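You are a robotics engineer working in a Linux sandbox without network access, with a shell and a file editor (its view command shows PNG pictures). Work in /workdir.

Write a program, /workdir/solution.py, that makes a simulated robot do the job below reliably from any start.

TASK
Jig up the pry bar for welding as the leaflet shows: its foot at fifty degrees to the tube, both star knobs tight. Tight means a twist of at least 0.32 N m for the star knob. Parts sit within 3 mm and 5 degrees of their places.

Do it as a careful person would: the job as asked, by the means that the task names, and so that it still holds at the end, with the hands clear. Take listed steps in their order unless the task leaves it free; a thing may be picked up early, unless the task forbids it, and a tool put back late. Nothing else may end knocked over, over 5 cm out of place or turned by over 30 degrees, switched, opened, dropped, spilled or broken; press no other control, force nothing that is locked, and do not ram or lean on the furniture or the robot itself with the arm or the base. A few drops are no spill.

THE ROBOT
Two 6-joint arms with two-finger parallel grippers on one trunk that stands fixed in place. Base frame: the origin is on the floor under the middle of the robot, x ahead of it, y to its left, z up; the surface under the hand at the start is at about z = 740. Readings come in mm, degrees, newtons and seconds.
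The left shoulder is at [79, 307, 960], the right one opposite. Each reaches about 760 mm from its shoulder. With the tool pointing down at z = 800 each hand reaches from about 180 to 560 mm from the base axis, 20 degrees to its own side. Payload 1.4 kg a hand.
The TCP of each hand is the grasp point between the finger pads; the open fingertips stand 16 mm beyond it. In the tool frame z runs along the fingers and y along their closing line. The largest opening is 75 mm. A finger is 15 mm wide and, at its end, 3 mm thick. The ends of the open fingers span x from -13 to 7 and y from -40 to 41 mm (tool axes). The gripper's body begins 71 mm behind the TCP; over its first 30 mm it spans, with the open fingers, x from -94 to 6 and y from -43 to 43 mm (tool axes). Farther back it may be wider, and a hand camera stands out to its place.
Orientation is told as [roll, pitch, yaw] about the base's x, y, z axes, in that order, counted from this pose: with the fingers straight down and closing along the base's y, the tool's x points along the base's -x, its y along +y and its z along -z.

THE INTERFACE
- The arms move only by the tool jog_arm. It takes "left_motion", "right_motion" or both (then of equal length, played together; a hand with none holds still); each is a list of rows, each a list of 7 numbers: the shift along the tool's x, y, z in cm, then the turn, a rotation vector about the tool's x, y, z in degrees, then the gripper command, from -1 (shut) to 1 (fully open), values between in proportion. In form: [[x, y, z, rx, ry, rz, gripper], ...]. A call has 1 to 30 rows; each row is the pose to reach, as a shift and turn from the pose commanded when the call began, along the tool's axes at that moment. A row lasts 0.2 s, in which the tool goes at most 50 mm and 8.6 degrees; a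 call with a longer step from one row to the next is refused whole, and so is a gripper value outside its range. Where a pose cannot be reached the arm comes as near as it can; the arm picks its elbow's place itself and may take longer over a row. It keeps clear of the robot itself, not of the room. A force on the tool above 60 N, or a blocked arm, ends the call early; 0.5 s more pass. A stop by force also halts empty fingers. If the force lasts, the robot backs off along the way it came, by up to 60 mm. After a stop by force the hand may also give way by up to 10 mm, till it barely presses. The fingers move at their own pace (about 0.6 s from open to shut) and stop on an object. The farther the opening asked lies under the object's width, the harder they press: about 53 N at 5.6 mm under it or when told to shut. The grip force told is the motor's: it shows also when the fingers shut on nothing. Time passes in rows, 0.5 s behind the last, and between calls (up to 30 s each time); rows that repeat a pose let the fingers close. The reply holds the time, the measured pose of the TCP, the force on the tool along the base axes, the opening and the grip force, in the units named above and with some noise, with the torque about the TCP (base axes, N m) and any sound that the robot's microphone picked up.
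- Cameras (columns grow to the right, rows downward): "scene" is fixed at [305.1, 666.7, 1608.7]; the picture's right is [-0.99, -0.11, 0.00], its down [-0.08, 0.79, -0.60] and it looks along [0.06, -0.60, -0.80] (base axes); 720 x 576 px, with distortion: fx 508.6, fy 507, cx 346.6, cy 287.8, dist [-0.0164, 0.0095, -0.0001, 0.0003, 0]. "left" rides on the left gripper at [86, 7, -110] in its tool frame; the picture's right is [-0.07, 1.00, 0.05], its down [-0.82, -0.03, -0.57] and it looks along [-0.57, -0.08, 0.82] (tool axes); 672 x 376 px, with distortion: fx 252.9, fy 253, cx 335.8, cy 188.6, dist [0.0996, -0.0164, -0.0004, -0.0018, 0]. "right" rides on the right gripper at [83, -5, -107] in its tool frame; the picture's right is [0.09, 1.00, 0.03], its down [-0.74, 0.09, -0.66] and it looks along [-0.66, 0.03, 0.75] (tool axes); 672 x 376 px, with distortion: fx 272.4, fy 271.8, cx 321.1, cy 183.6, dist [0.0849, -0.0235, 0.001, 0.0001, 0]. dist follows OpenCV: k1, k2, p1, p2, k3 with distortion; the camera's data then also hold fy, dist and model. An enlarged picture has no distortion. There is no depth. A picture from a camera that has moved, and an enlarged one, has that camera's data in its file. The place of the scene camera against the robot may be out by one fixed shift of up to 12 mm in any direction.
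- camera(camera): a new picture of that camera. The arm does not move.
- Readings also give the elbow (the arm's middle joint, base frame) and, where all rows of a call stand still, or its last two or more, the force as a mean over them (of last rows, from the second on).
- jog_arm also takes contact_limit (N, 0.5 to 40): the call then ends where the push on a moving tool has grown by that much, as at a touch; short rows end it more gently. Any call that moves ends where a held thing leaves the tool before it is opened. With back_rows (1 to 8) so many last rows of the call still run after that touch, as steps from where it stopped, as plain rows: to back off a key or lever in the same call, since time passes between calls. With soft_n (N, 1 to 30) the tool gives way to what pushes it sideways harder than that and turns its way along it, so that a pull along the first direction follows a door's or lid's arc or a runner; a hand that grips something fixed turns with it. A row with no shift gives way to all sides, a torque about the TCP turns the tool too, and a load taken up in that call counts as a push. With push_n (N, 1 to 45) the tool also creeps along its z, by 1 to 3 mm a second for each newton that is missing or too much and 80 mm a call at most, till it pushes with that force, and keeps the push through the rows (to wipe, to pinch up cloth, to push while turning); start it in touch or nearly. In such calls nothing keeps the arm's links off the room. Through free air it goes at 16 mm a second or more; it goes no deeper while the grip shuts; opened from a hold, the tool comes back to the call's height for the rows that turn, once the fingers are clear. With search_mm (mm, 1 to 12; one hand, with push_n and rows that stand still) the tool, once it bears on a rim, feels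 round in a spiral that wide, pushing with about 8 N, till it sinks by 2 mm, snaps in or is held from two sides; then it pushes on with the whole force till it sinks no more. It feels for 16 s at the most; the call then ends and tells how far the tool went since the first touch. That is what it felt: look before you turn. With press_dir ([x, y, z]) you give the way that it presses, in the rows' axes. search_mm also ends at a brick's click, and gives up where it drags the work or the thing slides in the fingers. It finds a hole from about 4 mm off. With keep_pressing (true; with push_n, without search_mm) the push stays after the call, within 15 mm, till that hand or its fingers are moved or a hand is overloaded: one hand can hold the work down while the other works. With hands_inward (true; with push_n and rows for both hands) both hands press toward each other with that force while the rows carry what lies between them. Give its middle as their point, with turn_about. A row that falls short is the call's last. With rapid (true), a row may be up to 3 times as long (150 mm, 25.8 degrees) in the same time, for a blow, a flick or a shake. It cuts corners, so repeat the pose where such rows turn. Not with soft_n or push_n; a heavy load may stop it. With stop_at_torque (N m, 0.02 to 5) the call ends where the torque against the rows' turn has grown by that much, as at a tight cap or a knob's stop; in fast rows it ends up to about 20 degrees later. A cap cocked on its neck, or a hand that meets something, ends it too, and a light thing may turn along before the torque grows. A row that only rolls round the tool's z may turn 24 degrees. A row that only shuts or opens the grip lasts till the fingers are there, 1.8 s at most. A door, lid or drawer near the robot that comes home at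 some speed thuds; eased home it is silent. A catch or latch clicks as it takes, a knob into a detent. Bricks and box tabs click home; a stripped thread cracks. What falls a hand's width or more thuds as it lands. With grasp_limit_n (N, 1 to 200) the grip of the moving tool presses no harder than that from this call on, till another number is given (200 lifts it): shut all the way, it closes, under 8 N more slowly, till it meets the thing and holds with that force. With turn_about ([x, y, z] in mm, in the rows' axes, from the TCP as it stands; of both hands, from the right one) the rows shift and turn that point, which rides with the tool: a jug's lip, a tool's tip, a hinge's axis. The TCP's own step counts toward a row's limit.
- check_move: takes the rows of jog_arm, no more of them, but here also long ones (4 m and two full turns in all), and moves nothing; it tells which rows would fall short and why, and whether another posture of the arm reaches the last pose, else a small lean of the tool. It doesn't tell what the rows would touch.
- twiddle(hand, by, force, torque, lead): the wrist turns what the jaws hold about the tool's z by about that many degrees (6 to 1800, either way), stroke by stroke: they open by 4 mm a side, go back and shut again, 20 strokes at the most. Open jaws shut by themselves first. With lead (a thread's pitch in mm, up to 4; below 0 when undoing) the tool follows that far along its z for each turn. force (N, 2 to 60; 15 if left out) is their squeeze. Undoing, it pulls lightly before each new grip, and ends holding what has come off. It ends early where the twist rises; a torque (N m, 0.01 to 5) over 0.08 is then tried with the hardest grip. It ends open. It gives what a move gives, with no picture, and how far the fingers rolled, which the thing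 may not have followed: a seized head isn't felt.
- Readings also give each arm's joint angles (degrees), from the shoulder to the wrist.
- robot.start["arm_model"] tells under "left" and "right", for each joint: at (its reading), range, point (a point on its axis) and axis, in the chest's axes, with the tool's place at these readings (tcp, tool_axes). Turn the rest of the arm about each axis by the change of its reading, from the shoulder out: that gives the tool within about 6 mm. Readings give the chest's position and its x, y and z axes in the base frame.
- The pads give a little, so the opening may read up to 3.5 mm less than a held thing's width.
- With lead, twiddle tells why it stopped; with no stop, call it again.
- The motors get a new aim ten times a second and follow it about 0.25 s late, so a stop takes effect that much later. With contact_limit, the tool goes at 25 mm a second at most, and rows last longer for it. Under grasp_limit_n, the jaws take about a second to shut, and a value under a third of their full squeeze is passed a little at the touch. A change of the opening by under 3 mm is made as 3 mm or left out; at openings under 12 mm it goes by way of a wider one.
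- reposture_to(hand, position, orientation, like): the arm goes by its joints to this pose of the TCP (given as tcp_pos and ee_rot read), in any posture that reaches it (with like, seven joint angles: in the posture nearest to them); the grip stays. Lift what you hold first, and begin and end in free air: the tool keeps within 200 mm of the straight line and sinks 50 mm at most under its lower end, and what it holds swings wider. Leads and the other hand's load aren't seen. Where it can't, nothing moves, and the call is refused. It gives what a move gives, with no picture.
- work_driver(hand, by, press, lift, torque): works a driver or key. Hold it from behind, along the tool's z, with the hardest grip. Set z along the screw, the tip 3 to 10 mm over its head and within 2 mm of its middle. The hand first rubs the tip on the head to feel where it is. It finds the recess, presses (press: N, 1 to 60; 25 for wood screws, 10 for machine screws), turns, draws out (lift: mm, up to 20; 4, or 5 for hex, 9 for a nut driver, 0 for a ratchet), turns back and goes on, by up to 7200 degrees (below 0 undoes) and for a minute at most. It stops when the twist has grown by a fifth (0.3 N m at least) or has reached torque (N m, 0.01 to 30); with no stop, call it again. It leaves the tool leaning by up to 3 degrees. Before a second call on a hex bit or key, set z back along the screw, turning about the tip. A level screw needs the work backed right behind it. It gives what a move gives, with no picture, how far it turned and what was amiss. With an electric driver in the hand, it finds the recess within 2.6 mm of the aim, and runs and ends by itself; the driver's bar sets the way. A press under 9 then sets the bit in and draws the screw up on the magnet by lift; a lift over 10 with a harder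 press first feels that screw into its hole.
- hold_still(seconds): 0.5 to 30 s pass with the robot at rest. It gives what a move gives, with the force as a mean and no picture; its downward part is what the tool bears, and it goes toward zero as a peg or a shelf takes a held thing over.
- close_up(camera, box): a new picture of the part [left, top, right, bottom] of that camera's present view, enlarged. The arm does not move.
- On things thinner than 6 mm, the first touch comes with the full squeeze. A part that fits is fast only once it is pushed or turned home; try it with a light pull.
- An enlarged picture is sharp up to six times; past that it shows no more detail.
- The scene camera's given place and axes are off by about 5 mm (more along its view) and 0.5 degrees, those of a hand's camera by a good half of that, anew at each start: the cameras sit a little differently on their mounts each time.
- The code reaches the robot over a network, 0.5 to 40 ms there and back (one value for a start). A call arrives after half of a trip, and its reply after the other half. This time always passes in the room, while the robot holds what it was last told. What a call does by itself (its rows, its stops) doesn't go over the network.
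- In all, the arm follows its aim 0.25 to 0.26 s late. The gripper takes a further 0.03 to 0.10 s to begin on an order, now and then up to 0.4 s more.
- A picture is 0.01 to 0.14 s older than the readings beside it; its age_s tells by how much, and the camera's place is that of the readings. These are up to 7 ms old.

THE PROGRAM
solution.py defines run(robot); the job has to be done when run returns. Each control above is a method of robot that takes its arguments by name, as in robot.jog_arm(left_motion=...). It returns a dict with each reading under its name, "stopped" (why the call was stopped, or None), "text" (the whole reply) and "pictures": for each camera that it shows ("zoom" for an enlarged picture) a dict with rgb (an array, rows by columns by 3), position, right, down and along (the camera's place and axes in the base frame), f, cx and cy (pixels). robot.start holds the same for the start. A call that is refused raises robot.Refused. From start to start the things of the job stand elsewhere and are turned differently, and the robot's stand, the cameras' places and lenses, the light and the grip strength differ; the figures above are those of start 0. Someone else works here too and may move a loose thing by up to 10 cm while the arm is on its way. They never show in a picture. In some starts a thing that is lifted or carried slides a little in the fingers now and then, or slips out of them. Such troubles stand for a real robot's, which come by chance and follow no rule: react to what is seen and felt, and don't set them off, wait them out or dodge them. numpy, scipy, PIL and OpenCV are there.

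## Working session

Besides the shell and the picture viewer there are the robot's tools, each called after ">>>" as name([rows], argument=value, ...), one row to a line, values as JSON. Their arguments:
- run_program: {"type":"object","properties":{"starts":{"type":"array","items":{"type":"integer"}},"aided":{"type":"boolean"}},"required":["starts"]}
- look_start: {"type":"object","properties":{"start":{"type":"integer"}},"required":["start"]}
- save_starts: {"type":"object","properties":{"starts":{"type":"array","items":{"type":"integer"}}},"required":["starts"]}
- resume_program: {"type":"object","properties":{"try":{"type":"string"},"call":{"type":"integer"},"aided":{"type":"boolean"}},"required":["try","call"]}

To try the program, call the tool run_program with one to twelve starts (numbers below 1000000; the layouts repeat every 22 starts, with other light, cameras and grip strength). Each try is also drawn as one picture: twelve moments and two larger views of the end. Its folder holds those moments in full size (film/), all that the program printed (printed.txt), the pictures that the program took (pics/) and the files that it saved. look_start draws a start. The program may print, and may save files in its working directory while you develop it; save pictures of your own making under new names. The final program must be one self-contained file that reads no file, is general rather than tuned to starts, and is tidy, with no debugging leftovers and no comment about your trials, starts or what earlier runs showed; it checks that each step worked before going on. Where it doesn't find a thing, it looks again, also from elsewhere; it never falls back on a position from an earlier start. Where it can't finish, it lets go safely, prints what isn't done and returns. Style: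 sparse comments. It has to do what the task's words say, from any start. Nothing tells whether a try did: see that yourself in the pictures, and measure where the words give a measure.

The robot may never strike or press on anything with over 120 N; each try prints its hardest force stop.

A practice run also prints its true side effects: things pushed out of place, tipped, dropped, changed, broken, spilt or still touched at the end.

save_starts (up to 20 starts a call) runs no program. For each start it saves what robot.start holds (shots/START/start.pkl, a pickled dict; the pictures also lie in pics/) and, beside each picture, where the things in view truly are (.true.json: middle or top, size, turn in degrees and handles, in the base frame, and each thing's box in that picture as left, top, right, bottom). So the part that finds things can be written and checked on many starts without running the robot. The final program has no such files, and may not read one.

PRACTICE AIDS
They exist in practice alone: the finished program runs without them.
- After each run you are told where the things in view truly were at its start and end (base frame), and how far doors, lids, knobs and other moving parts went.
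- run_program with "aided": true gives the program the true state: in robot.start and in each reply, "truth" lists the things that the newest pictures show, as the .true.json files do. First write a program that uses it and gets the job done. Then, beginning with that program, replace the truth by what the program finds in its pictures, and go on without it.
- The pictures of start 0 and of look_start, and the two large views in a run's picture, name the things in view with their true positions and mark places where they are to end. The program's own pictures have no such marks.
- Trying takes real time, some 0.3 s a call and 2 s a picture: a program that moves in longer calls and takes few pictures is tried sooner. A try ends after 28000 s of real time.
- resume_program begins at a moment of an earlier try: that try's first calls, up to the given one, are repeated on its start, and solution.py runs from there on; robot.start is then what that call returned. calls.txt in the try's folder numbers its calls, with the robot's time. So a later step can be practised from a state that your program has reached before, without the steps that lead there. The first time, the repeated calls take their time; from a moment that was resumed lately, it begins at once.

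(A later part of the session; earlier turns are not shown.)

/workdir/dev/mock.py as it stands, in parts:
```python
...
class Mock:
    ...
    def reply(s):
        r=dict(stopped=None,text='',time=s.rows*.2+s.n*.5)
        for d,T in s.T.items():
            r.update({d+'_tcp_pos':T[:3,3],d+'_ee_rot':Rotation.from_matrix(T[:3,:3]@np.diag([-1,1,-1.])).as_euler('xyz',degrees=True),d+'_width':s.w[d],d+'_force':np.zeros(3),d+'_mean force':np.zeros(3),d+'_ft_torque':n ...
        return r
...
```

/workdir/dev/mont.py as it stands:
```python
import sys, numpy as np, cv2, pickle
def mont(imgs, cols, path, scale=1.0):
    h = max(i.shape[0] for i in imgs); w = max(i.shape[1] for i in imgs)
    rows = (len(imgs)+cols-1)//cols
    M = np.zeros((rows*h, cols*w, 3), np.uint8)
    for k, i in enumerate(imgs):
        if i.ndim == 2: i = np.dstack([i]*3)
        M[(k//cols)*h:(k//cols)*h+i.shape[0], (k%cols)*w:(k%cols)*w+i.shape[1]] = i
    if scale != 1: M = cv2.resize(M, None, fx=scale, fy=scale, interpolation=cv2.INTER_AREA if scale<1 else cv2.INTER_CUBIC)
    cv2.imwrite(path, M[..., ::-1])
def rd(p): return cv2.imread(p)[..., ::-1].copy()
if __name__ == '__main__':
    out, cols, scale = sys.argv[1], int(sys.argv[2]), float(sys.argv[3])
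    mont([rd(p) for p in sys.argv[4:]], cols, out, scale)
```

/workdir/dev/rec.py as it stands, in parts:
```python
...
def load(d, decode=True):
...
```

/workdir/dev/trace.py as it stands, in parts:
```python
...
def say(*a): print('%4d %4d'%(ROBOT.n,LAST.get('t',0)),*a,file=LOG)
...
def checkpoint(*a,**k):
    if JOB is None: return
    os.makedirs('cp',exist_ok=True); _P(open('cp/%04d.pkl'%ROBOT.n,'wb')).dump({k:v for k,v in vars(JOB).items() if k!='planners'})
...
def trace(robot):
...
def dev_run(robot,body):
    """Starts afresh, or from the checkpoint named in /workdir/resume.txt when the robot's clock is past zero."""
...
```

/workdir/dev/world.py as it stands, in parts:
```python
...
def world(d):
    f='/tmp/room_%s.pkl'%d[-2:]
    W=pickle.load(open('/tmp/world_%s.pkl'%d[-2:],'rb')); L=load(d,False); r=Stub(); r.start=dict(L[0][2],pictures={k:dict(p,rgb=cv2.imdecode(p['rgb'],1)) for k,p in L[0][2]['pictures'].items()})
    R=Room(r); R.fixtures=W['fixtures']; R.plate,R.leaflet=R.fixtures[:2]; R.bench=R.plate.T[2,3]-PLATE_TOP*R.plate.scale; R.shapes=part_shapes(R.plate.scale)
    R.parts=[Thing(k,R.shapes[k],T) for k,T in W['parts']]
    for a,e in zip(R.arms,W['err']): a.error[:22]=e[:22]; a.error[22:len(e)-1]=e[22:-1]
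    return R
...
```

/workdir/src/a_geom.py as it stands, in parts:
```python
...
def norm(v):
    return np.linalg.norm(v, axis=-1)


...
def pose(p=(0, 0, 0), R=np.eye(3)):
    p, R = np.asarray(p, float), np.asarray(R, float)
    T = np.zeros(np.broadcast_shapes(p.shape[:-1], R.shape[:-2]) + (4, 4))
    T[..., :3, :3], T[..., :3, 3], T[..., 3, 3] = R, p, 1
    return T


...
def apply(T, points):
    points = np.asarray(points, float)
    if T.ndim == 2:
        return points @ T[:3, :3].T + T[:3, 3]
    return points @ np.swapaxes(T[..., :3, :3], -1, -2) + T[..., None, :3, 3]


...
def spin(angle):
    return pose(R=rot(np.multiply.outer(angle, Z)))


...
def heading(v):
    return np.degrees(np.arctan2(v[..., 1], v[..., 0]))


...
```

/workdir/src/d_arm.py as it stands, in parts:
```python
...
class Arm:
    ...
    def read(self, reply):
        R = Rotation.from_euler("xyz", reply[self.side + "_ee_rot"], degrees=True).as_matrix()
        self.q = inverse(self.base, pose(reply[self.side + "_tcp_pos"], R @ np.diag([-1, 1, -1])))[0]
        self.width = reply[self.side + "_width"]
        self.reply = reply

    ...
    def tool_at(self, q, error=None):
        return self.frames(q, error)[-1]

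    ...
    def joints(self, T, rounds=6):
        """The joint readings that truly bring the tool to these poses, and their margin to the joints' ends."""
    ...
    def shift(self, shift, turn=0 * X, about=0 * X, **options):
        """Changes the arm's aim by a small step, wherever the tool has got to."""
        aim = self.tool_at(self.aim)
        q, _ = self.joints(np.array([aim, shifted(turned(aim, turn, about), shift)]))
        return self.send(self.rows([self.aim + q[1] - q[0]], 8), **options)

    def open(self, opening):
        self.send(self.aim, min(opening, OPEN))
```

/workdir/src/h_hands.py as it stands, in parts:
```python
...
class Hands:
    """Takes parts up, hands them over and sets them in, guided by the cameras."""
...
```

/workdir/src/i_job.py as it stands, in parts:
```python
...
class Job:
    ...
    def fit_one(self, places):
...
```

```bash
cd /workdir && cat src/h_hands.py src/i_job.py dev/trace.py dev/lib.py dev/off.py dev/lg.sh
```

```text
# ---------------------------------------------------------------- handling

class Lost(Trouble):
    """A part is not where it was thought to be."""


class Hands:
    """Takes parts up, hands them over and sets them in, guided by the cameras."""

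    def __init__(self, room):
        self.room = room
        self.studs = Shape([prism(circle(4, 16, spot), 0, STUD_TOP) for spot in STUDS], scale=room.plate.scale)

    def pictures(self, cameras, thing, border):
        views = [self.room.picture_of(camera, apply(thing.T, thing.shape.corners), border) for camera in cameras]
        return [view for view in views if view]

    def locate(self, part, arm, spread=(4, 6), scene_slack=2.0):
        """Finds a part near where it is thought to be, with this arm's camera and the scene camera."""
        room, cover = self.room, self.room.standing(part)
        views = self.pictures([arm, None], part, 18)
        slacks = [0 if view.arm else scene_slack for view in views]
        fits = [Fit([part], views, cover, spread, reaches, slacks) for reaches in ((2, 1, 0.7), (5, 3, 1.5, 0.7))]
        if max(fit.support for fit in fits) < 0.75:
            gallery = Gallery(part.kind, part.shape, part.centre, views, cover)
            steps = room.rng.multivariate_normal(np.zeros(6), np.linalg.inv(information(spread)), 3000) * 2
            tried = shifted(turned(part.T, steps[:, 3:], part.centre), steps[:, :3])
            for T in climb(gallery.score, tried, [(12, 40, 1.2, 2), (3, 60, 0.6, 1)], room.rng, part.shape)[0]:
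                fits.append(Fit([Thing(part.kind, part.shape, T)], views, cover, spread, (3, 1.5, 0.7), slacks))
        steps = np.array([np.r_[apply(fit.T, part.shape.centre) - part.centre, rotvec(fit.T @ inv(part.T))] for fit in fits])
        surprise = np.log1p((steps @ information(spread) * steps).sum(1))
        fit = fits[np.argmax([fit.support for fit in fits] - 0.04 * surprise)]
        if fit.support < 0.42:
            raise Lost(f"the {part.kind} is not where it was")
        part.T = fit.T
        return fit

    def inspect(self, arm, scene_slack=2.0):
        """Finds how the part sits in the fingers."""
        part, axes = arm.load, np.kron(np.eye(2), arm.tool[:3, :3])
        part.T = arm.tool @ arm.grip
        self.locate(part, arm, axes @ np.diag(np.array([3, 0.7, 3, 3, 8, 3]) ** -2.0) @ axes.T, scene_slack)
        arm.grip = inv(arm.tool) @ part.T

    def sight_jig(self, arm):
        """Corrects the arm's model, for this place only, by what its camera sees of the jig."""
        room, plate = self.room, self.room.plate
        view = room.picture_of(arm, apply(plate.T, plate.shape.corners))
        marks = [plate, Thing("studs", self.studs, plate.T)] + room.seated
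        lever = np.eye(6)
        lever[:3, 3:] = np.radians(np.cross(np.eye(3), arm.tool[:3, 3] - np.mean([mark.centre for mark in marks], 0))).T
        spread = lever.T @ information((3, 0.7)) @ lever
        for reaches in ((3, 1.5, 0.8), (8, 5, 3, 1.5, 0.8), (16, 10, 6, 3, 1.5, 0.8)) if view else ():
            fit = Fit(marks, [view], room.standing() + arm.cargo(), spread, reaches)
            if fit.support > 0.55 and fit.found[0] > 100:
                arm.fix = inv(fit.motion) @ arm.fix
                return fit
        return None

    def go_near(self, arm, tool, way, distance):
        """Travels to a pose that lies as much of this distance short of the given one as the arm can reach."""
        q, margin = arm.joints(shifted(tool, np.outer(np.linspace(distance, 0, 8), way)))
        self.room.travel(arm, q[np.minimum(margin, 2).argmax()])

    def grasp(self, arm, part, grip, width, obstacles):
        """Brings the open jaws round the part, looking again on the way, and shuts them."""
        tool, planned = part.T @ grip, part.T
        plays = PLAY + np.arange(16, -1, -2)
        spare = slack(arm, np.tile(tool, (len(plays), 1, 1)), width + plays, obstacles, self.room.bench)
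        self.go_near(arm, backed(tool, 30), -tool[:3, 2], 35)
        arm.open(width + plays[np.minimum(spare + 2, plays / 2).argmax()])
        for distance in (18, 0):
            self.locate(part, arm, (4, 3) if distance else (1.5, 1))
            shift, turn = gap(part.T @ grip, planned @ grip)
            if shift > 10 or turn > 8:
                raise Trouble(f"the {part.kind} lies otherwise than it seemed")
            arm.reach(backed(part.T @ grip, distance), 3 if distance else 0.8)
        arm.open(0)
        if abs(arm.width - width + 1) > 6:
            arm.open(max(arm.width, width) + PLAY)
            arm.line(backed(arm.tool, 45))
            raise Trouble(f"the jaws missed the {part.kind}")
        held = inv(arm.tool) @ part.T
        arm.load, arm.grip, arm.grip_width = part, blend(held, inv(grip), 0.5), arm.width

    def pick(self, arm, part, hold):
        self.room.park(self.room.other(arm))
        self.grasp(arm, part, inv(part.T) @ hold.pose @ hold.grip, hold.width, self.room.standing(part))
        arm.reach(shifted(arm.tool, (DEPTH[part.kind] + 15) * Z), 10)
        self.inspect(arm)

    def let_go(self, arm):
        arm.load.T, arm.load = arm.tool @ arm.grip, None
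        arm.open(arm.width + PLAY + 1.5)
        arm.line(backed(arm.tool, 45))

    def hand_over(self, giver, grip, width, meeting):
        room, part = self.room, giver.load
        taker = room.other(giver)
        posture = giver.joints(meeting @ inv(giver.grip))[0]
        if room.clearance(giver, posture, taker.body())[0] < 35:
            room.park(taker)
        room.travel(giver, posture)
        self.inspect(giver)
        self.grasp(taker, part, grip, width, giver.body())
        self.let_go(giver)
        self.inspect(taker)

    def aim(self, arm, goal, height):
        """Holds the part right over its place; returns how far off to the side it still is."""
        part = arm.load
        for attempt in range(7):
            sighted = self.sight_jig(arm)
            if attempt < 2:
                self.inspect(arm, 0.4 if sighted else 2.0)
            part.T = arm.tool @ arm.grip
            shift, turn = apply(goal, part.shape.centre) + height * Z - part.centre, rotvec(goal @ inv(part.T))
            miss = norm(apply(part.T - goal, part.shape.corners)[:, :2]).mean()
            if attempt == 6 or (miss < 0.5 + 0.1 * attempt and abs(shift[2]) < 3):
                return miss
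            arm.shift(shift * (0.8 if attempt > 1 else 1), turn * (attempt < 3), part.centre)

    def seat(self, arm, goal):
        part = arm.load
        depth = DEPTH[part.kind] * self.room.plate.scale
        self.room.park(self.room.other(arm))
        self.go_near(arm, shifted(goal @ inv(arm.grip), (depth + 12) * Z), Z, 10)
        self.aim(arm, goal, depth + 4)
        self.press_home(arm, goal, depth)

    def press_home(self, arm, goal, depth):
        def height():
            return apply(arm.tool @ arm.grip - goal, arm.load.shape.centre)[2]

        trail, searches = [], 0
        while height() > 1 and searches < 3:
            lag = (arm.tool - arm.tool_at(arm.aim))[2, 3]
            if lag > 3.5 or height() - lag < -2:
                if height() < 2:
                    break
                searches += 1
                arm.shift(lag * Z)
                arm.send([arm.aim] * 2, push_n=10, search_mm=4, press_dir=(arm.tool[:3, :3].T @ -Z).tolist())
            else:
                arm.shift(-min(7, height() - lag + 2.5) * Z)
            trail.append("%.1f/%.1f/%.0f" % (height(), (arm.tool - arm.tool_at(arm.aim))[2, 3], arm.reply[arm.side + "_force"][2]))
        return " ".join(trail)


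# ----------------------------------------------------------------- the job

Place = collections.namedtuple("Place", "kind spot height yaw", defaults=(0, 0))
STEPS = [
    [Place("chill", CHILL_HOLE)] + [Place("saddle", hole) for hole in SADDLE_HOLES],
    [Place("pin", hole) for hole in PIN_HOLES],
    [Place("block", BLOCK_HOLES[0])],
    [Place("tube", CHILL_HOLE, 15)],
    [Place("sleeve", CHILL_HOLE, 15)],
    [Place("foot", (86.6, -74.4), 0, 50)],
    [Place("strap", stud) for stud in STUDS],
    [Place("knob", stud, 45) for stud in STUDS],
]


class Job:
    def __init__(self, robot):
        self.room = Room(robot)
        self.filled = {}

    def take_stock(self):
        room = self.room
        room.find_plate()
        room.rescale(np.mean(room.learn_arms()))
        views = room.survey()
        board = Search(room, views).board([jig_board_shape(room.plate.scale)], 0.45)
        room.recalibrate(views, [room.plate] + [board] * bool(board))
        search = Search(room, views)
        search.board([bar_board_shape(stretch) for stretch in (0.95, 1, 1.06)], 0.34)
        room.parts += [guess for guess in search.parts(0.7) if guess.merit > 0.58]

    def set_up(self):
        self.hands = Hands(self.room)
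        self.planners = {kind: Planner(self.room, kind) for kind in KIT}

    def goals(self, place):
        goal = self.room.plate.at(*place[1:])
        return goal @ (ROUND if place.kind == "knob" else self.planners[place.kind].symmetry)

    def misfit(self, part, place):
        """How far a part is from its place, in mm and degrees."""
        distance, angle = gap(self.goals(place) @ pose(part.shape.centre), part.T @ pose(part.shape.centre))
        if len(angle) > 2:
            angle = angle_between(self.goals(place)[:, :3, 2], part.T[:3, 2])
        return distance.min(), angle.min()

    def plan(self, part, place):
        room, planner = self.room, self.planners[part.kind]
        obstacles = room.standing(part) + TRUNK
        ends = {arm: planner.holds(arm, self.goals(place), obstacles, True) for arm in room.arms}
        holder = next((arm for arm in room.arms if arm.load), None)
        if holder:
            held = Hold(0.0, inv(holder.grip), holder.width + 1, part.T)
            ends[holder] += planner.holds(holder, self.goals(place), obstacles, True, held)
            return planner.route({holder: [held]}, ends)
        return planner.route({arm: planner.holds(arm, part.T @ planner.symmetry, obstacles, False) for arm in room.arms}, ends)

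    def fit_one(self, places):
        room, hands = self.room, self.hands
        held = next((arm.load for arm in room.arms if arm.load), None)
        options = [(self.plan(part, place), part, place) for place in places for part in room.parts
                   if part.kind == place.kind and part not in room.seated and held in (None, part)]
        options = [option for option in options if option[0]]
        if not options:
            raise Trouble("no grip")
        route, part, place = min(options, key=lambda option: option[0].cost)
        arm, hold = route.legs[0]
        if not held:
            hands.pick(arm, part, hold)
        for _ in range(6):
            route = self.plan(part, place)
            if not route:
                raise Trouble("no way on")
            if len(route.legs) == 1:
                break
            hands.hand_over(arm, route.legs[1][1].grip, route.legs[1][1].width, route.pose)
            arm = room.other(arm)
        hands.seat(arm, route.pose)
        hands.let_go(arm)
        hands.locate(part, arm, scene_slack=0.4 if hands.sight_jig(arm) else 2.0)
        distance, angle = self.misfit(part, place)
        if distance > 2 or angle > 3.5:
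            raise Trouble(f"the {part.kind} sits {distance:.1f} mm and {angle:.1f} degrees off")
        room.seated.append(part)
        self.filled[place] = part
"""Dev-only tracing: exec'd after the sources."""
import io
LOG=None; SHOTS=[]; ROBOT=None; JOB=None; LAST={}
def say(*a): print('%4d %4d'%(ROBOT.n,LAST.get('t',0)),*a,file=LOG)
def wrapm(cls,name,before=None,after=None):
    f=getattr(cls,name)
    @functools.wraps(f)
    def g(*a,**k):
        if before: before(*a,**k)
        r=f(*a,**k)
        if after: after(r,*a,**k)
        return r
    setattr(cls,name,g)
def _draw(im,v,shape,T,col):
    i,_=shape.visible(apply(inv(T),v.eye)); s=shape
    a=v.project(apply(T,s.points[i]-s.tangents[i]*s.lengths[i,None]*.25)); b=v.project(apply(T,s.points[i]+s.tangents[i]*s.lengths[i,None]*.25))
    for p,q in zip(a,b):
        if max(np.abs(p).max(),np.abs(q).max())<3000: cv2.line(im,tuple(int(x*16) for x in p),tuple(int(x*16) for x in q),col,1,cv2.LINE_AA,4)
def shot(tag,fit,things):
    os.makedirs('o',exist_ok=True); ims=[]
    for v,sh in zip(fit.views,fit.shifts):
        im=v.rgb.copy()
        for t,T in things:
            if t.kind=='plate':
                for p in v.project(apply(T,MARK_POINTS*t.scale)):
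                    if np.abs(p).max()<3000: cv2.circle(im,tuple(int(x*16) for x in p),10,(0,255,0),-1,cv2.LINE_AA,4)
            else: _draw(im,v,t.shape,shifted(T,sh),(255,0,255))
        im=cv2.resize(im,(672 if v.arm else 470,376),interpolation=cv2.INTER_AREA)
        ims.append(im)
    if ims:
        im=np.hstack(ims); cv2.putText(im,'%d %s %.2f'%(ROBOT.n,tag,fit.support),(4,22),0,.8,(255,255,0),2); cv2.imwrite('o/%04d_%s.jpg'%(ROBOT.n,tag),im[...,::-1])
def extra(r): return [l[:110] for l in r['text'].split('\n') if not l.startswith(('left_','right_','chest','time','left joints','right joints'))]
class _P(pickle.Pickler):
    def persistent_id(s,o):
        if o is ROBOT: return 'robot'
        if isinstance(o,type) and globals().get(o.__name__) is o and o.__module__==Job.__module__: return o.__name__
class _U(pickle.Unpickler):
    def persistent_load(s,p): return ROBOT if p=='robot' else globals()[p]
def checkpoint(*a,**k):
    if JOB is None: return
    os.makedirs('cp',exist_ok=True); _P(open('cp/%04d.pkl'%ROBOT.n,'wb')).dump({k:v for k,v in vars(JOB).items() if k!='planners'})
def restore(path):
    global JOB
    ROBOT.n=int(path[-8:-4]); JOB=Job.__new__(Job); vars(JOB).update(_U(open(path,'rb')).load()); R=JOB.room; R.shapes=part_shapes(R.plate.scale)
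    for p in R.parts: p.shape=R.shapes[p.kind]
    JOB.set_up(); return JOB
def trace(robot):
    global LOG,ROBOT
    from rec import Rec
    ROBOT=Rec(robot); LOG=open('log.txt','w',buffering=1); cv2.setNumThreads(1)
    def fit_after(r,s,things,views,*a,**k): s.views=views; s.things=[(t,s.motion@t.T) for t in things]; LAST['fit']=s
    wrapm(Fit,'__init__',after=fit_after)
    def job_init(r,s,*a):
        global JOB
        JOB=s
    wrapm(Job,'__init__',after=job_init)
    def rd(r,s,reply):
        LAST['t']=reply['time']; e=extra(reply)
        if e and ROBOT.n: say('   >',s.side[0],' | '.join(e))
    wrapm(Arm,'read',after=rd)
    Trouble.__init__=lambda s,*a:(Exception.__init__(s,*a),say('TROUBLE',a[0]),isinstance(s,Lost) and shot('lost',LAST['fit'],LAST['fit'].things))[0]
    def loc_b(s,part,*a,**k): LAST['T']=part.T
    def loc_a(fit,s,part,arm,*a,**k):
        R=arm.tool[:3,:3]; say('    see',part.kind,arm.side[0],'%.2f'%fit.support,(fit.found/(fit.expected+1)).round(1),'d',((part.centre-apply(LAST['T'],part.shape.centre))@R).round(1),(rotvec(part.T@inv(LAST['T']))@R).round(1),'sc %.1f'%norm(fit.shifts[-1])); shot(part.kind,fit,[(part,part.T)])
    wrapm(Hands,'locate',loc_b,loc_a)
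    def sj(fit,s,arm,*a,**k):
        f=fit or LAST['fit']; p=arm.tool[:3,3]; say('    jig' if fit else '    NOJIG',arm.side[0],'%.2f %d'%(f.support,f.found[0]),(apply(f.motion,p)-p).round(1),rotvec(f.motion).round(1)); shot('jig',f,f.things)
    wrapm(Hands,'sight_jig',after=sj)
    wrapm(Hands,'pick',lambda s,arm,part,h:say(' pick',part.kind,arm.side,'cost %.1f lean %d'%(h.cost,angle_between((h.pose@h.grip)[:3,2],-Z))))
    wrapm(Hands,'grasp',after=lambda r,s,arm,part,grip,width,*a:say('  grasped %.1f of %.1f'%(arm.width,width),(inv(arm.tool)@part.T@grip)[:3,3].round(1)))
    wrapm(Hands,'hand_over',lambda s,g,*a:say(' hand over from',g.side))
    wrapm(Hands,'seat',lambda s,arm,goal,*a:(checkpoint(),say(' seat',arm.load.kind,arm.side,'lean %d'%angle_between((goal@inv(arm.grip))[:3,2],-Z))))
    wrapm(Hands,'aim',after=lambda r,s,arm,goal,h,*a:(checkpoint(),say('  aimed %.1f'%r,(inv(goal)@arm.load.T)[:3,3].round(1),rotvec(inv(goal)@arm.load.T).round(1))))
    wrapm(Hands,'press_home',after=lambda r,s,arm,goal,*a:say('  pressed',r,(inv(goal)@arm.tool@arm.grip)[:3,3].round(1),arm.reply[arm.side+'_force']))
    wrapm(Job,'fit_one',checkpoint)
    wrapm(Job,'misfit',after=lambda r,s,part,place:say('MISFIT',part.kind,'%.1f mm %.1f deg'%r,(apply(inv(s.goals(place)[0]),part.centre)-part.shape.centre).round(1)))
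    return ROBOT
def dev_run(robot,body):
    """Starts afresh, or from the checkpoint named in /workdir/resume.txt when the robot's clock is past zero."""
    import traceback,resource
    r=trace(robot)
    try:
        if robot.start['time']>1: job=restore('/workdir/runs/'+open('/workdir/resume.txt').read().strip())
        else: job=Job(r); job.take_stock(); job.set_up(); say('stock',missing_kinds(job.room))
        body(job)
    except Exception: say('CRASH',traceback.format_exc(-2))
    say('END cpu %d mem %d'%(time.process_time(),resource.getrusage(0).ru_maxrss//1000),len(JOB.filled))
import os; os.environ.setdefault('OMP_NUM_THREADS','1'); os.environ.setdefault('OPENBLAS_NUM_THREADS','1')
import sys,glob,pickle,time; sys.path.insert(0,'/workdir/dev')
for _f in sorted(glob.glob('/workdir/src/*.py')): exec(compile(open(_f).read(),_f,'exec'))
from rec import load,rdir
from mont import mont,rd
from truth import truth
np.set_printoptions(precision=2,suppress=True,linewidth=200)
"""Offline access to a checkpoint: job=cp('023',391)."""
from cache import *
for _f in sorted(glob.glob('/workdir/src/*.py')): exec(compile(open(_f).read(),_f,'exec'))
exec(open('/workdir/dev/trace.py').read())
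def cp(run,n,start=''):
    global ROBOT,LOG
    ROBOT=Stub(); LOG=sys.stdout
    return restore(glob.glob('/workdir/runs/%s_start%s*/cp/%04d.pkl'%(run,start,n))[0])
#!/bin/bash
# brief log: hides good looks
for f in /workdir/runs/$1*/log.txt; do echo "== $f"; awk '!(($3=="see" && $6>0.58) || ($3=="jig" && $5>0.65))' $f | cut -c1-${W:-170} | sed 's/  */ /g' | grep -E "${2:-.}"; done
```

```bash
cd /workdir && ls runs/024_start56 runs/024_start56/film && cat dev/rec.py && tail -5 runs/024_start56/printed.txt; cat dev/truth.py; python -c "
import json,glob
f=sorted(glob.glob('shots/12/pics/*scene*.true.json'))[0]
for t in json.load(open(f)) if isinstance(json.load(open(f)),list) else json.load(open(f)).items(): print(str(t)[:400])
" | head -40
```

```text
runs/024_start56:
calls.txt
cp
film
film.png
log.txt
o
pics
printed.txt
rec.pkl
solution.py

runs/024_start56/film:
00_374s.png
01_398s.png
02_419s.png
03_445s.png
04_468s.png
05_495s.png
06_495s.png
07_521s.png
08_550s.png
09_580s.png
10_611s.png
11_642s.png
import pickle, time, os, numpy as np, cv2
class Rec:
    """Wraps the robot and appends every call with its reply to rec.pkl (pictures as png)."""
    def __init__(s, robot):
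        s._r=robot; s.start=robot.start; s.Refused=robot.Refused; s._f=open('rec.pkl','wb'); s.n=0; s.real=0
        s._put('start',{},robot.start)
    def _put(s,name,kw,r):
        if isinstance(r,dict):
            r=dict(r); r['pictures']={k:dict(p,rgb=cv2.imencode('.png',p['rgb'])[1]) for k,p in r.get('pictures',{}).items()}
        pickle.dump((name,kw,r),s._f); s._f.flush()
    def __getattr__(s,name):
        fn=getattr(s._r,name)
        def call(**kw):
            s.n+=1; t=time.time()
            try: r=fn(**kw)
            except s.Refused as e:
                s._put(name,kw,'REFUSED '+str(e)); raise
            s.real+=time.time()-t
            s._put(name,kw,r); s.last=r; return r
        return call
def load(d, decode=True):
    out=[]
    with open(os.path.join(d,'rec.pkl'),'rb') as f:
        while True:
            try: name,kw,r=pickle.load(f)
            except (EOFError,pickle.UnpicklingError): break
            if decode and isinstance(r,dict):
                for p in r['pictures'].values(): p['rgb']=cv2.imdecode(p['rgb'],1)
            out.append((name,kw,r))
    return out
def rdir(n):
    import glob
    return glob.glob('/workdir/runs/%03d_*'%int(n))[0]
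class End(BaseException): pass
class Replay:
    """Feeds a recording back to the program; ends where the program asks for something else."""
    class Refused(Exception): pass
    def __init__(s,d,stop=10**9,strict=True):
        s.L=load(d,False); s.n=0; s.stop=stop; s.strict=strict; s.start=s._get(0); s.real=0
    def _get(s,i):
        r=s.L[i][2]
        if isinstance(r,str): raise s.Refused(r)
        s.last=dict(r,pictures={k:dict(p,rgb=cv2.imdecode(p['rgb'],1)) for k,p in r['pictures'].items()}); return s.last
    def __getattr__(s,name):
        def call(**kw):
            if s.n+1>=min(len(s.L),s.stop+1): raise End('end at %d'%s.n)
            n,k,_=s.L[s.n+1]
            same=n==name and k.keys()==kw.keys() and all(k[a]==kw[a] if isinstance(k[a],str) else (not s.strict or np.shape(k[a])==np.shape(kw[a]) and np.allclose(k[a],kw[a],atol=8 if a=='box' else .3)) for a in k)
            if not same: raise End('diverged at %d: %s %s'%(s.n+1,name,n))
            s.n+=1; return s._get(s.n)
        return call
import json, glob, os, pickle
def truth(i):
    out=[]
    for c in ('scene','left','right'):
        p=f'/workdir/shots/{i}/pics/000_{c}.true.json'
        if not os.path.exists(p): continue
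        for t in json.load(open(p))['things']:
            if not any(o['name']==t['name'] and o['centre']==t['centre'] for o in out): out.append(t)
    return out
if __name__=='__main__':
    ab={'jig plate':'PL','stop pin':'pin','tube saddle':'sad','clamp strap':'str','copper chill block':'chl','angle block':'ang','handle tube':'tub','steel sleeve':'slv','forged bar foot':'foot','star knob':'knb','jig parts board':'JB','bar parts board':'BB'}
    for i in range(32):
        T=truth(i)
        if not T: continue
        pl=[t for t in T if t['name']=='jig plate'][0]
        z0=pl['foot_top_z'][0]
        print(i,'L',int(pl['size'][0]),'z',int(z0),' '.join('%s(%d,%d,%d y%d%s)'%(ab.get(t['name'],t['name']),*t['centre'][:2],t['centre'][2]-z0,t['yaw'],' T%d'%t['tilt'] if t['tilt'] else '') for t in T if t['name'] not in ('copper chill block','star knob','steel sleeve','jig parts board','bar parts board') or t['tilt']))
('time_s', 0.0)
('things', [{'name': 'jig plate', 'centre': [403.0, 225.0, 780.0], 'size': [390.0, 195.0, 82.0], 'yaw': -89.0, 'tilt': 0, 'foot_top_z': [739.0, 821.0], 'box': [245, 251, 420, 383]}, {'name': 'stop pin', 'centre': [286.0, -116.0, 761.0], 'size': [19.0, 19.0, 44.0], 'yaw': 56.0, 'tilt': 0, 'foot_top_z': [739.0, 783.0], 'box': [475, 232, 483, 237]}, {'name': 'stop pin', 'centre': [342.0, -221.0, 761.
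```

View /workdir/runs/024_start56/film.png

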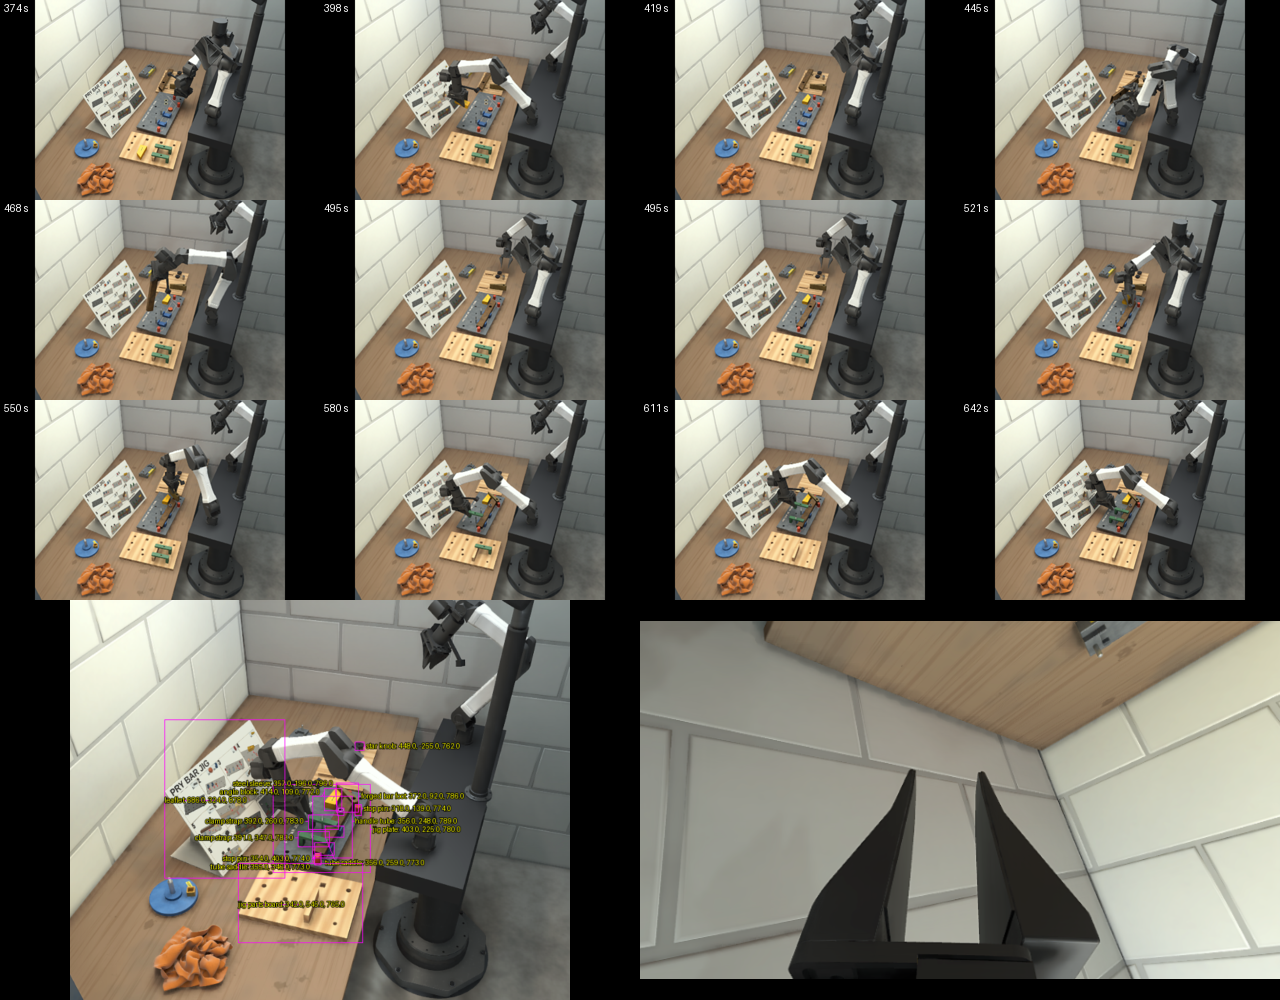

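```bash
cd /workdir/dev && cat world.py t10.py cache.py; ls /tmp/world_*.pkl | wc -l; cp -n ../worlds/*.pkl /tmp/; cat > t12.py <<'E'
from world import *
for f in sorted(glob.glob('/tmp/world_*.pkl')):
    n=int(f[-6:-4]); job=world(n); R=job.room
    out='%d yaw %d '%(n,heading(R.plate.T[:3,0]))
    for st in STUDS:
        G=R.plate.at(st,45)
        for arm in R.arms:
            best=None
            d=norm((G[:3,3]-arm.base)[:2])
            if d>720: continue
            res=[]
            for lean in (0,10,20,30,40,-15,-30):
                yaws=np.arange(0,360,5.)
                ok=np.ones(len(yaws),bool)
                for h in (15+9,15+9+25):
                    T=G@pose(Z*h)@spin(yaws)@pose(R=rot(180*Y)@rot(lean*Y))
                    ok&=arm.joints(T)[1]>2
                s=''.join('01'[int(o)] for o in ok)*2
                res.append(max(map(len,s.split('0')))*5)
            out+=' | %s %d %s'%(arm.side[0],d,res)
        out+=' ||'
    print(out)
E
python t12.py
```

```text
from cache import *
def world(d):
    f='/tmp/room_%s.pkl'%d[-2:]
    W=pickle.load(open('/tmp/world_%s.pkl'%d[-2:],'rb')); L=load(d,False); r=Stub(); r.start=dict(L[0][2],pictures={k:dict(p,rgb=cv2.imdecode(p['rgb'],1)) for k,p in L[0][2]['pictures'].items()})
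    R=Room(r); R.fixtures=W['fixtures']; R.plate,R.leaflet=R.fixtures[:2]; R.bench=R.plate.T[2,3]-PLATE_TOP*R.plate.scale; R.shapes=part_shapes(R.plate.scale)
    R.parts=[Thing(k,R.shapes[k],T) for k,T in W['parts']]
    for a,e in zip(R.arms,W['err']): a.error[:22]=e[:22]; a.error[22:len(e)-1]=e[22:-1]
    return R
STEPS_=[('chill',CHILL_HOLE,0,0)]+[('saddle',h,0,0) for h in SADDLE_HOLES]+[('pin',h,0,0) for h in PIN_HOLES]+[('block',BLOCK_HOLES[0],0,0),('tube',CHILL_HOLE,15,0),('sleeve',CHILL_HOLE,15,0),('foot',(86.6,-74.4),0,50)]+[('strap',h,0,0) for h in STUDS]+[('knob',h,45,0) for h in STUDS]
from world import *
def go(d):
    R=world(d); out=[]; done=[]; t0=time.time(); P={k:Planner(R,k) for k in KIT}; t1=time.time()
    for k,xy,z,yaw in STEPS_:
        goal=R.plate.at(xy,z,yaw); ps=[p for p in R.parts if p.kind==k and p not in done]
        if not ps: continue
        p=ps[0]; pl=P[k]; ob=R.standing(p)+TRUNK
        S={a:pl.holds(a,p.T@pl.symmetry,ob,False) for a in R.arms}; E={a:pl.holds(a,goal@(ROUND if k=='knob' else pl.symmetry),ob,True) for a in R.arms}
        r=pl.route(S,E); f=lambda H:''.join(a.side[0] for a in R.arms if H[a])
        out.append('%s:%s'%(k[:2],'%s%.0f'%(''.join(a.side[0] for a,_ in r.legs),r.cost) if r else f(S)+'>'+f(E))); p.T=goal; done.append(p)
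    return d[-2:]+' '+' '.join(out)+' %.0f+%.0fs'%(t1-t0,time.time()-t1)+(str({k:len(p.grips) for k,p in P.items()}) if d==DS[0] else '')
print('\n'.join(pmap(go,[d for d in DS if d[-2:] in sys.argv[1:]] or DS)))
from sv import *
DS=sorted(os.path.dirname(p) for p in glob.glob('/workdir/runs/01[56]*/survey.pkl'))
def tc(S): return (S.corners.min(0)+S.corners.max(0))/2
def pmap(f,xs):
    import multiprocessing as mp
    with mp.Pool(2) as p: return p.map(f,xs,1)
def cal(d):
    R,V,T=survey(d); V=[v for v in V if v.tag in('scene','full')]
    t=[t for t in T if t['kind']=='jig parts board'][0]; S=jig_board_shape(R.plate.scale); SV=[v for v in V if v.tag=='scene']
    f=max((Fit([Thing('b',S,pose(np.r_[t['c'][:2],R.bench])@spin(t['yaw']+y))],SV,Body(),np.diag([.01,.01,100,1e4,1e4,.1]),(10,5,2,1)) for y in (90,270)),key=lambda f:f.support); B=Thing('jig board',S,f.T)
    R.fixtures.append(B); R.recalibrate(V,[R.plate,B]); o=R.plate.T[:3,3]; dy=wrap(heading(B.centre-o)-heading(t['c']-o))
    for t in T: t['c']=o+rot(dy*Z)@(t['c']-o)
    return R,V,T
cv2.setNumThreads(1)
21Traceback (most recent call last):
  File "/workdir/dev/t12.py", line 3, in <module>
    n=int(f[-6:-4]); job=world(n); R=job.room
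                         ~~~~~^^^
  File "/workdir/dev/world.py", line 3, in world
    f='/tmp/room_%s.pkl'%d[-2:]
                         ~^^^^^
TypeError: 'int' object is not subscriptable
```

```bash
cd /workdir/dev && sed -i 's/^for f in sorted.*/for D in DS:/; s/n=int(f\[-6:-4\]); job=world(n); R=job.room/n=int(D[-2:]); R=world(D)/' t12.py && python t12.py
```

```text
44 yaw 76  | l 564 [0, 0, 0, 5, 10, 0, 70] | r 458 [245, 75, 60, 50, 45, 230, 215] || | l 527 [0, 15, 20, 20, 20, 0, 135] | r 517 [35, 35, 35, 35, 30, 195, 180] ||
46 yaw -87  | l 333 [245, 255, 255, 85, 70, 230, 215] || | l 333 [245, 255, 255, 85, 70, 230, 215] | r 659 [0, 0, 0, 0, 0, 0, 0] ||
47 yaw -98  | l 375 [240, 250, 90, 70, 60, 230, 210] || | l 368 [245, 255, 90, 70, 60, 235, 215] | r 647 [0, 0, 0, 0, 0, 0, 0] ||
48 yaw -86  | l 462 [240, 60, 50, 50, 45, 230, 210] | r 686 [0, 0, 0, 0, 0, 0, 0] || | l 489 [55, 45, 40, 35, 35, 230, 190] | r 630 [0, 0, 0, 0, 0, 0, 0] ||
49 yaw 179  | l 618 [0, 0, 0, 0, 0, 0, 0] | r 659 [0, 0, 0, 0, 0, 0, 0] || | l 542 [0, 10, 15, 20, 20, 0, 130] | r 590 [0, 0, 0, 0, 5, 0, 0] ||
50 yaw -176  | l 575 [0, 5, 15, 20, 20, 0, 120] || | l 490 [240, 65, 55, 50, 45, 225, 215] | r 714 [0, 0, 0, 0, 0, 0, 0] ||
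51 yaw -94  | l 504 [50, 40, 40, 35, 35, 215, 185] | r 674 [0, 0, 0, 0, 0, 0, 0] || | l 527 [20, 25, 25, 30, 30, 115, 165] | r 615 [0, 0, 0, 0, 0, 0, 0] ||
52 yaw -98  | l 458 [240, 75, 60, 50, 45, 230, 215] | r 583 [0, 0, 0, 5, 10, 0, 65] || | l 489 [70, 50, 45, 40, 40, 230, 195] | r 516 [20, 30, 30, 30, 30, 145, 170] ||
53 yaw -89  | l 441 [240, 80, 60, 55, 45, 230, 215] | r 703 [0, 0, 0, 0, 0, 0, 0] || | l 460 [110, 60, 50, 45, 40, 230, 210] | r 638 [0, 0, 0, 0, 0, 0, 0] ||
55 yaw 94  | l 580 [0, 0, 5, 10, 15, 0, 90] | r 484 [85, 55, 45, 40, 35, 230, 200] || | l 519 [30, 30, 35, 35, 30, 175, 175] | r 524 [20, 30, 30, 30, 30, 140, 170] ||
54 yaw -74  | l 444 [240, 90, 65, 60, 50, 230, 215] | r 668 [0, 0, 0, 0, 0, 0, 0] || | l 490 [75, 55, 45, 40, 40, 230, 200] | r 624 [0, 0, 0, 0, 0, 0, 0] ||
56 yaw -88  | l 342 [245, 255, 260, 95, 80, 230, 215] | r 708 [0, 0, 0, 0, 0, 0, 0] || | l 349 [245, 255, 260, 95, 75, 230, 210] | r 633 [0, 0, 0, 0, 0, 0, 0] ||
57 yaw -77  | l 404 [240, 250, 80, 65, 55, 230, 210] | r 667 [0, 0, 0, 0, 0, 0, 0] || | l 444 [240, 80, 60, 55, 50, 230, 215] | r 615 [0, 0, 0, 0, 0, 0, 0] ||
58 yaw -102  | l 494 [40, 35, 35, 35, 30, 200, 180] | r 647 [0, 0, 0, 0, 0, 0, 0] || | l 510 [20, 25, 25, 30, 30, 125, 165] | r 578 [0, 0, 0, 5, 10, 0, 85] ||
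59 yaw 80  | l 619 [0, 0, 0, 0, 0, 0, 0] | r 492 [55, 45, 40, 35, 35, 230, 190] || | l 574 [0, 0, 5, 10, 10, 0, 90] | r 547 [0, 5, 15, 20, 20, 0, 125] ||
60 yaw -102  | l 508 [40, 40, 35, 35, 30, 210, 180] | r 714 [0, 0, 0, 0, 0, 0, 0] || | l 512 [35, 35, 35, 30, 30, 190, 180] | r 640 [0, 0, 0, 0, 0, 0, 0] ||
61 yaw -84  | l 386 [240, 105, 70, 55, 50, 230, 215] | r 634 [0, 0, 0, 0, 0, 0, 0] || | l 421 [240, 65, 55, 50, 40, 230, 205] | r 575 [0, 0, 5, 15, 15, 0, 100] ||
62 yaw -121  | l 568 [0, 0, 15, 20, 20, 0, 115] | r 688 [0, 0, 0, 0, 0, 0, 0] || | l 554 [0, 10, 20, 25, 25, 0, 135] | r 602 [0, 0, 0, 0, 5, 0, 0] ||
64 yaw 179  | l 601 [0, 0, 0, 10, 10, 0, 70] || | l 512 [60, 50, 40, 40, 35, 230, 190] ||
65 yaw -82  | l 282 [245, 255, 265, 120, 90, 230, 210] | r 709 [0, 0, 0, 0, 0, 0, 0] || | l 291 [245, 255, 260, 110, 85, 230, 210] | r 636 [0, 0, 0, 0, 0, 0, 0] ||
67 yaw -79  | l 338 [245, 255, 105, 80, 65, 230, 215] | r 690 [0, 0, 0, 0, 0, 0, 0] || | l 365 [245, 250, 90, 70, 60, 230, 210] | r 624 [0, 0, 0, 0, 0, 0, 0] ||
```

```bash
cd /workdir && echo 024_start56/cp/0577.pkl > resume.txt && cat > solution.py <<'E'
exec(open('/workdir/dev/lib.py').read()); exec(open('/workdir/dev/trace.py').read())
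def kt(tag,arm):
    r=ROBOT.close_up(camera=arm.side,box=[150,60,520,376])
    say(tag,[(t['centre'],t['yaw'],t['tilt'],t['foot_top_z']) for t in r['truth'] if t['name'] in('star knob','jig plate')] if isinstance(r['truth'],list) else str(r['truth'])[:300])
class Done(Exception): pass
def press(self,arm,goal,depth):
    for i in range(7):
        arm.shift(-2*Z)
        say('h %.1f lag %.1f'%(apply(arm.tool @ arm.grip - goal, arm.load.shape.centre)[2],(arm.tool - arm.tool_at(arm.aim))[2, 3]),arm.reply[arm.side+'_force'])
        kt('k',arm); checkpoint()
        if (arm.tool - arm.tool_at(arm.aim))[2, 3]>4: break
    raise Done()
Hands.press_home=press
def body(job):
    job.fit_one(STEPS[-1])
def run(robot): dev_run(robot,body)
E
```

```text
(no output)
```

>>> resume_program(try="024_start56", call=577, aided=true)

```text
start 56: the program ran to its end; ended at 680 s after 51 calls; force stops 0; side effects: jig knob0 is still touched; picture: runs/025_start56/film.png
truly, at the start (base frame, mm): jig plate middle [403.0, 225.0, 780.0], turned -89.0 degrees; stop pin middle [286.0, -116.0, 761.0], turned 56.0 degrees; stop pin middle [342.0, -221.0, 761.0], turned 180.0 degrees; stop pin middle [594.0, -162.0, 761.0], turned 97.0 degrees; tube saddle middle [288.0, -236.0, 759.0], turned 179.0 degrees; clamp strap middle [270.0, 537.0, 775.0], turned 97.0 degrees; tube saddle middle [307.0, 477.0, 765.0], turned 5.0 degrees; clamp strap middle [263.0, 600.0, 775.0], turned 97.0 degrees; copper chill block middle [229.0, 468.0, 758.0], turned 140.0 degrees; angle block middle [378.0, 600.0, 764.0], turned 97.0 degrees; handle tube middle [512.0, -114.0, 774.0], turned 94.0 degrees; steel sleeve middle [396.0, -197.0, 768.0], turned 28.0 degrees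; forged bar foot middle [394.0, -66.0, 773.0], turned 9.0 degrees; star knob middle [445.0, -199.0, 762.0], turned 76.0 degrees; star knob middle [448.0, -255.0, 762.0], turned 159.0 degrees; bar parts board middle [460.0, -134.0, 752.0], turned -173.0 degrees
truly, at the end (base frame, mm): jig plate middle [403.0, 225.0, 780.0], turned -89.0 degrees; stop pin middle [354.0, 403.0, 774.0], turned 110.0 degrees; stop pin middle [318.0, 139.0, 774.0], turned -153.0 degrees; tube saddle middle [356.0, 259.0, 773.0], turned -89.0 degrees; clamp strap middle [392.0, 260.0, 783.0], turned -91.0 degrees; tube saddle middle [355.0, 346.0, 773.0], turned 91.0 degrees; clamp strap middle [391.0, 347.0, 783.0], turned -89.0 degrees; copper chill block middle [357.0, 195.0, 766.0], turned 72.0 degrees; angle block middle [414.0, 109.0, 772.0], turned -89.0 degrees; handle tube middle [356.0, 248.0, 789.0], turned -90.0 degrees; steel sleeve middle [357.0, 196.0, 796.0], turned 50.0 degrees; forged bar foot middle [372.0, 92.0, 786.0], turned -39.0 degrees; star knob middle [406.0, 354.0, 830.0], turned 166.0 degrees; star knob middle [448.0, -255.0, 762.0], turned 159.0 degrees; jig parts board middle [342.0, 545.0, 765.0], turned 97.0 degrees; leaflet middle [686.0, 324.0, 878.0], turned -94.0 degrees
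```

```bash
cd /workdir && cat runs/025*/log.txt | cut -c1-220; ls runs/025*/o | tail -8
```

```text
 577    0  pick knob left cost 2.3 lean 45
 581  648     see knob l 0.63 [0.6 0.7] d [ 1.9  1.7 -1.5] [0.6 0.6 0.1] sc 1.6
 588  653     see knob l 0.62 [0.7 0.6] d [-1.1 -0.1 -1. ] [-0.3  0.1 -0. ] sc 0.8
 594  658   grasped 36.0 of 34.2 [ 3.7 -0.9 -5.6]
 598  660     see knob l 0.63 [0.7 0.6] d [ 2.6  0.8 -2.8] [0.1 0.4 0.2] sc 1.8
 598  660  seat knob left lean 45
 600  665     jig l 0.56 347 [-1.   2.7  0.7] [-0.1 -0.9 -0.9]
 602  665     see knob l 0.67 [0.7 0.6] d [-1.7 -0.2  2.4] [-0.4 -0.4 -0.7] sc 1.1
 604  667     NOJIG l 0.54 322 [ 0.2 -0.3  0.9] [-0.4  0.4  0.6]
 606  667     see knob l 0.68 [0.7 0.6] d [ 1.7 -0.1 -2.2] [0.7 0.3 0.9] sc 4.1
 608  669     jig l 0.56 331 [-0.1  0.1 -0.1] [-0.  -0.2 -0.2]
 610  670     jig l 0.56 335 [-0.2 -0.3 -0.1] [ 0.  0. -0.]
 612  671     NOJIG l 0.54 318 [ 0.4 -0.7  0.3] [-0.3  0.5  0.6]
 614  673     jig l 0.55 328 [0.4 0.1 0.3] [-0.1 -0.1 -0.1]
 614  673   aimed 0.1 [-0.2 -0.  16.9] [-0.2  0.1 -0. ]
 615  674 h 14.8 lag -11.0 [-1.9, -0.3, 0.5]
 616  674 k [([403.0, 225.0, 780.0], -89.0, 0, [739.0, 821.0]), ([396.0, 351.0, 834.0], 165.0, 1, [823.0, 844.0]), ([448.0, -255.0, 762.0], 159.0, 0, [752.0, 772.0])]
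 617  675 h 13.1 lag -10.8 [-0.9, -0.5, 1.6]
 618  675 k [([403.0, 225.0, 780.0], -89.0, 0, [739.0, 821.0]), ([396.0, 351.0, 832.0], 165.0, 1, [822.0, 843.0]), ([448.0, -255.0, 762.0], 159.0, 0, [752.0, 772.0])]
 619  676 h 12.2 lag -9.6 [-2.6, -1.2, 5.6]
 620  676 k [([403.0, 225.0, 780.0], -89.0, 0, [739.0, 821.0]), ([397.0, 351.0, 832.0], 165.0, 1, [821.0, 842.0]), ([448.0, -255.0, 762.0], 159.0, 0, [752.0, 772.0])]
 621  677 h 11.6 lag -8.2 [-2.9, -0.4, 9.1]
 622  677 k [([403.0, 225.0, 780.0], -89.0, 0, [739.0, 821.0]), ([399.0, 352.0, 832.0], 165.0, 2, [821.0, 843.0]), ([448.0, -255.0, 762.0], 159.0, 0, [752.0, 772.0])]
 623  678 h 11.7 lag -6.1 [-2.9, -0.4, 8.7]
 624  678 k [([403.0, 225.0, 780.0], -89.0, 0, [739.0, 821.0]), ([402.0, 353.0, 832.0], 165.0, 3, [821.0, 843.0]), ([448.0, -255.0, 762.0], 159.0, 0, [752.0, 772.0])]
 625  679 h 11.0 lag -4.7 [-5.7, -3.0, 17.7]
 626  679 k [([403.0, 225.0, 780.0], -89.0, 0, [739.0, 821.0]), ([403.0, 353.0, 832.0], 166.0, 3, [820.0, 844.0]), ([448.0, -255.0, 762.0], 159.0, 0, [752.0, 772.0])]
 627  680 h 9.5 lag -4.1 [1.5, 0.4, 3.6]
 628  680 k [([403.0, 225.0, 780.0], -89.0, 0, [739.0, 821.0]), ([406.0, 354.0, 830.0], 166.0, 4, [818.0, 842.0]), ([448.0, -255.0, 762.0], 159.0, 0, [752.0, 772.0])]
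 628  680 CRASH Traceback (most recent call last):
  File "<string>", line 10, in g
  File "solution.py", line 12, in press
    raise Done()
<run_path>.Done

 628  680 END cpu 7 mem 217 12
0600_jig.jpg
0602_knob.jpg
0604_jig.jpg
0606_knob.jpg
0608_jig.jpg
0610_jig.jpg
0612_jig.jpg
0614_jig.jpg
```

```bash
cd /workdir/runs/025*/o && python /workdir/dev/mont.py /tmp/m.png 1 1.3 0614_jig.jpg 0606_knob.jpg
```

```text
(no output)
```

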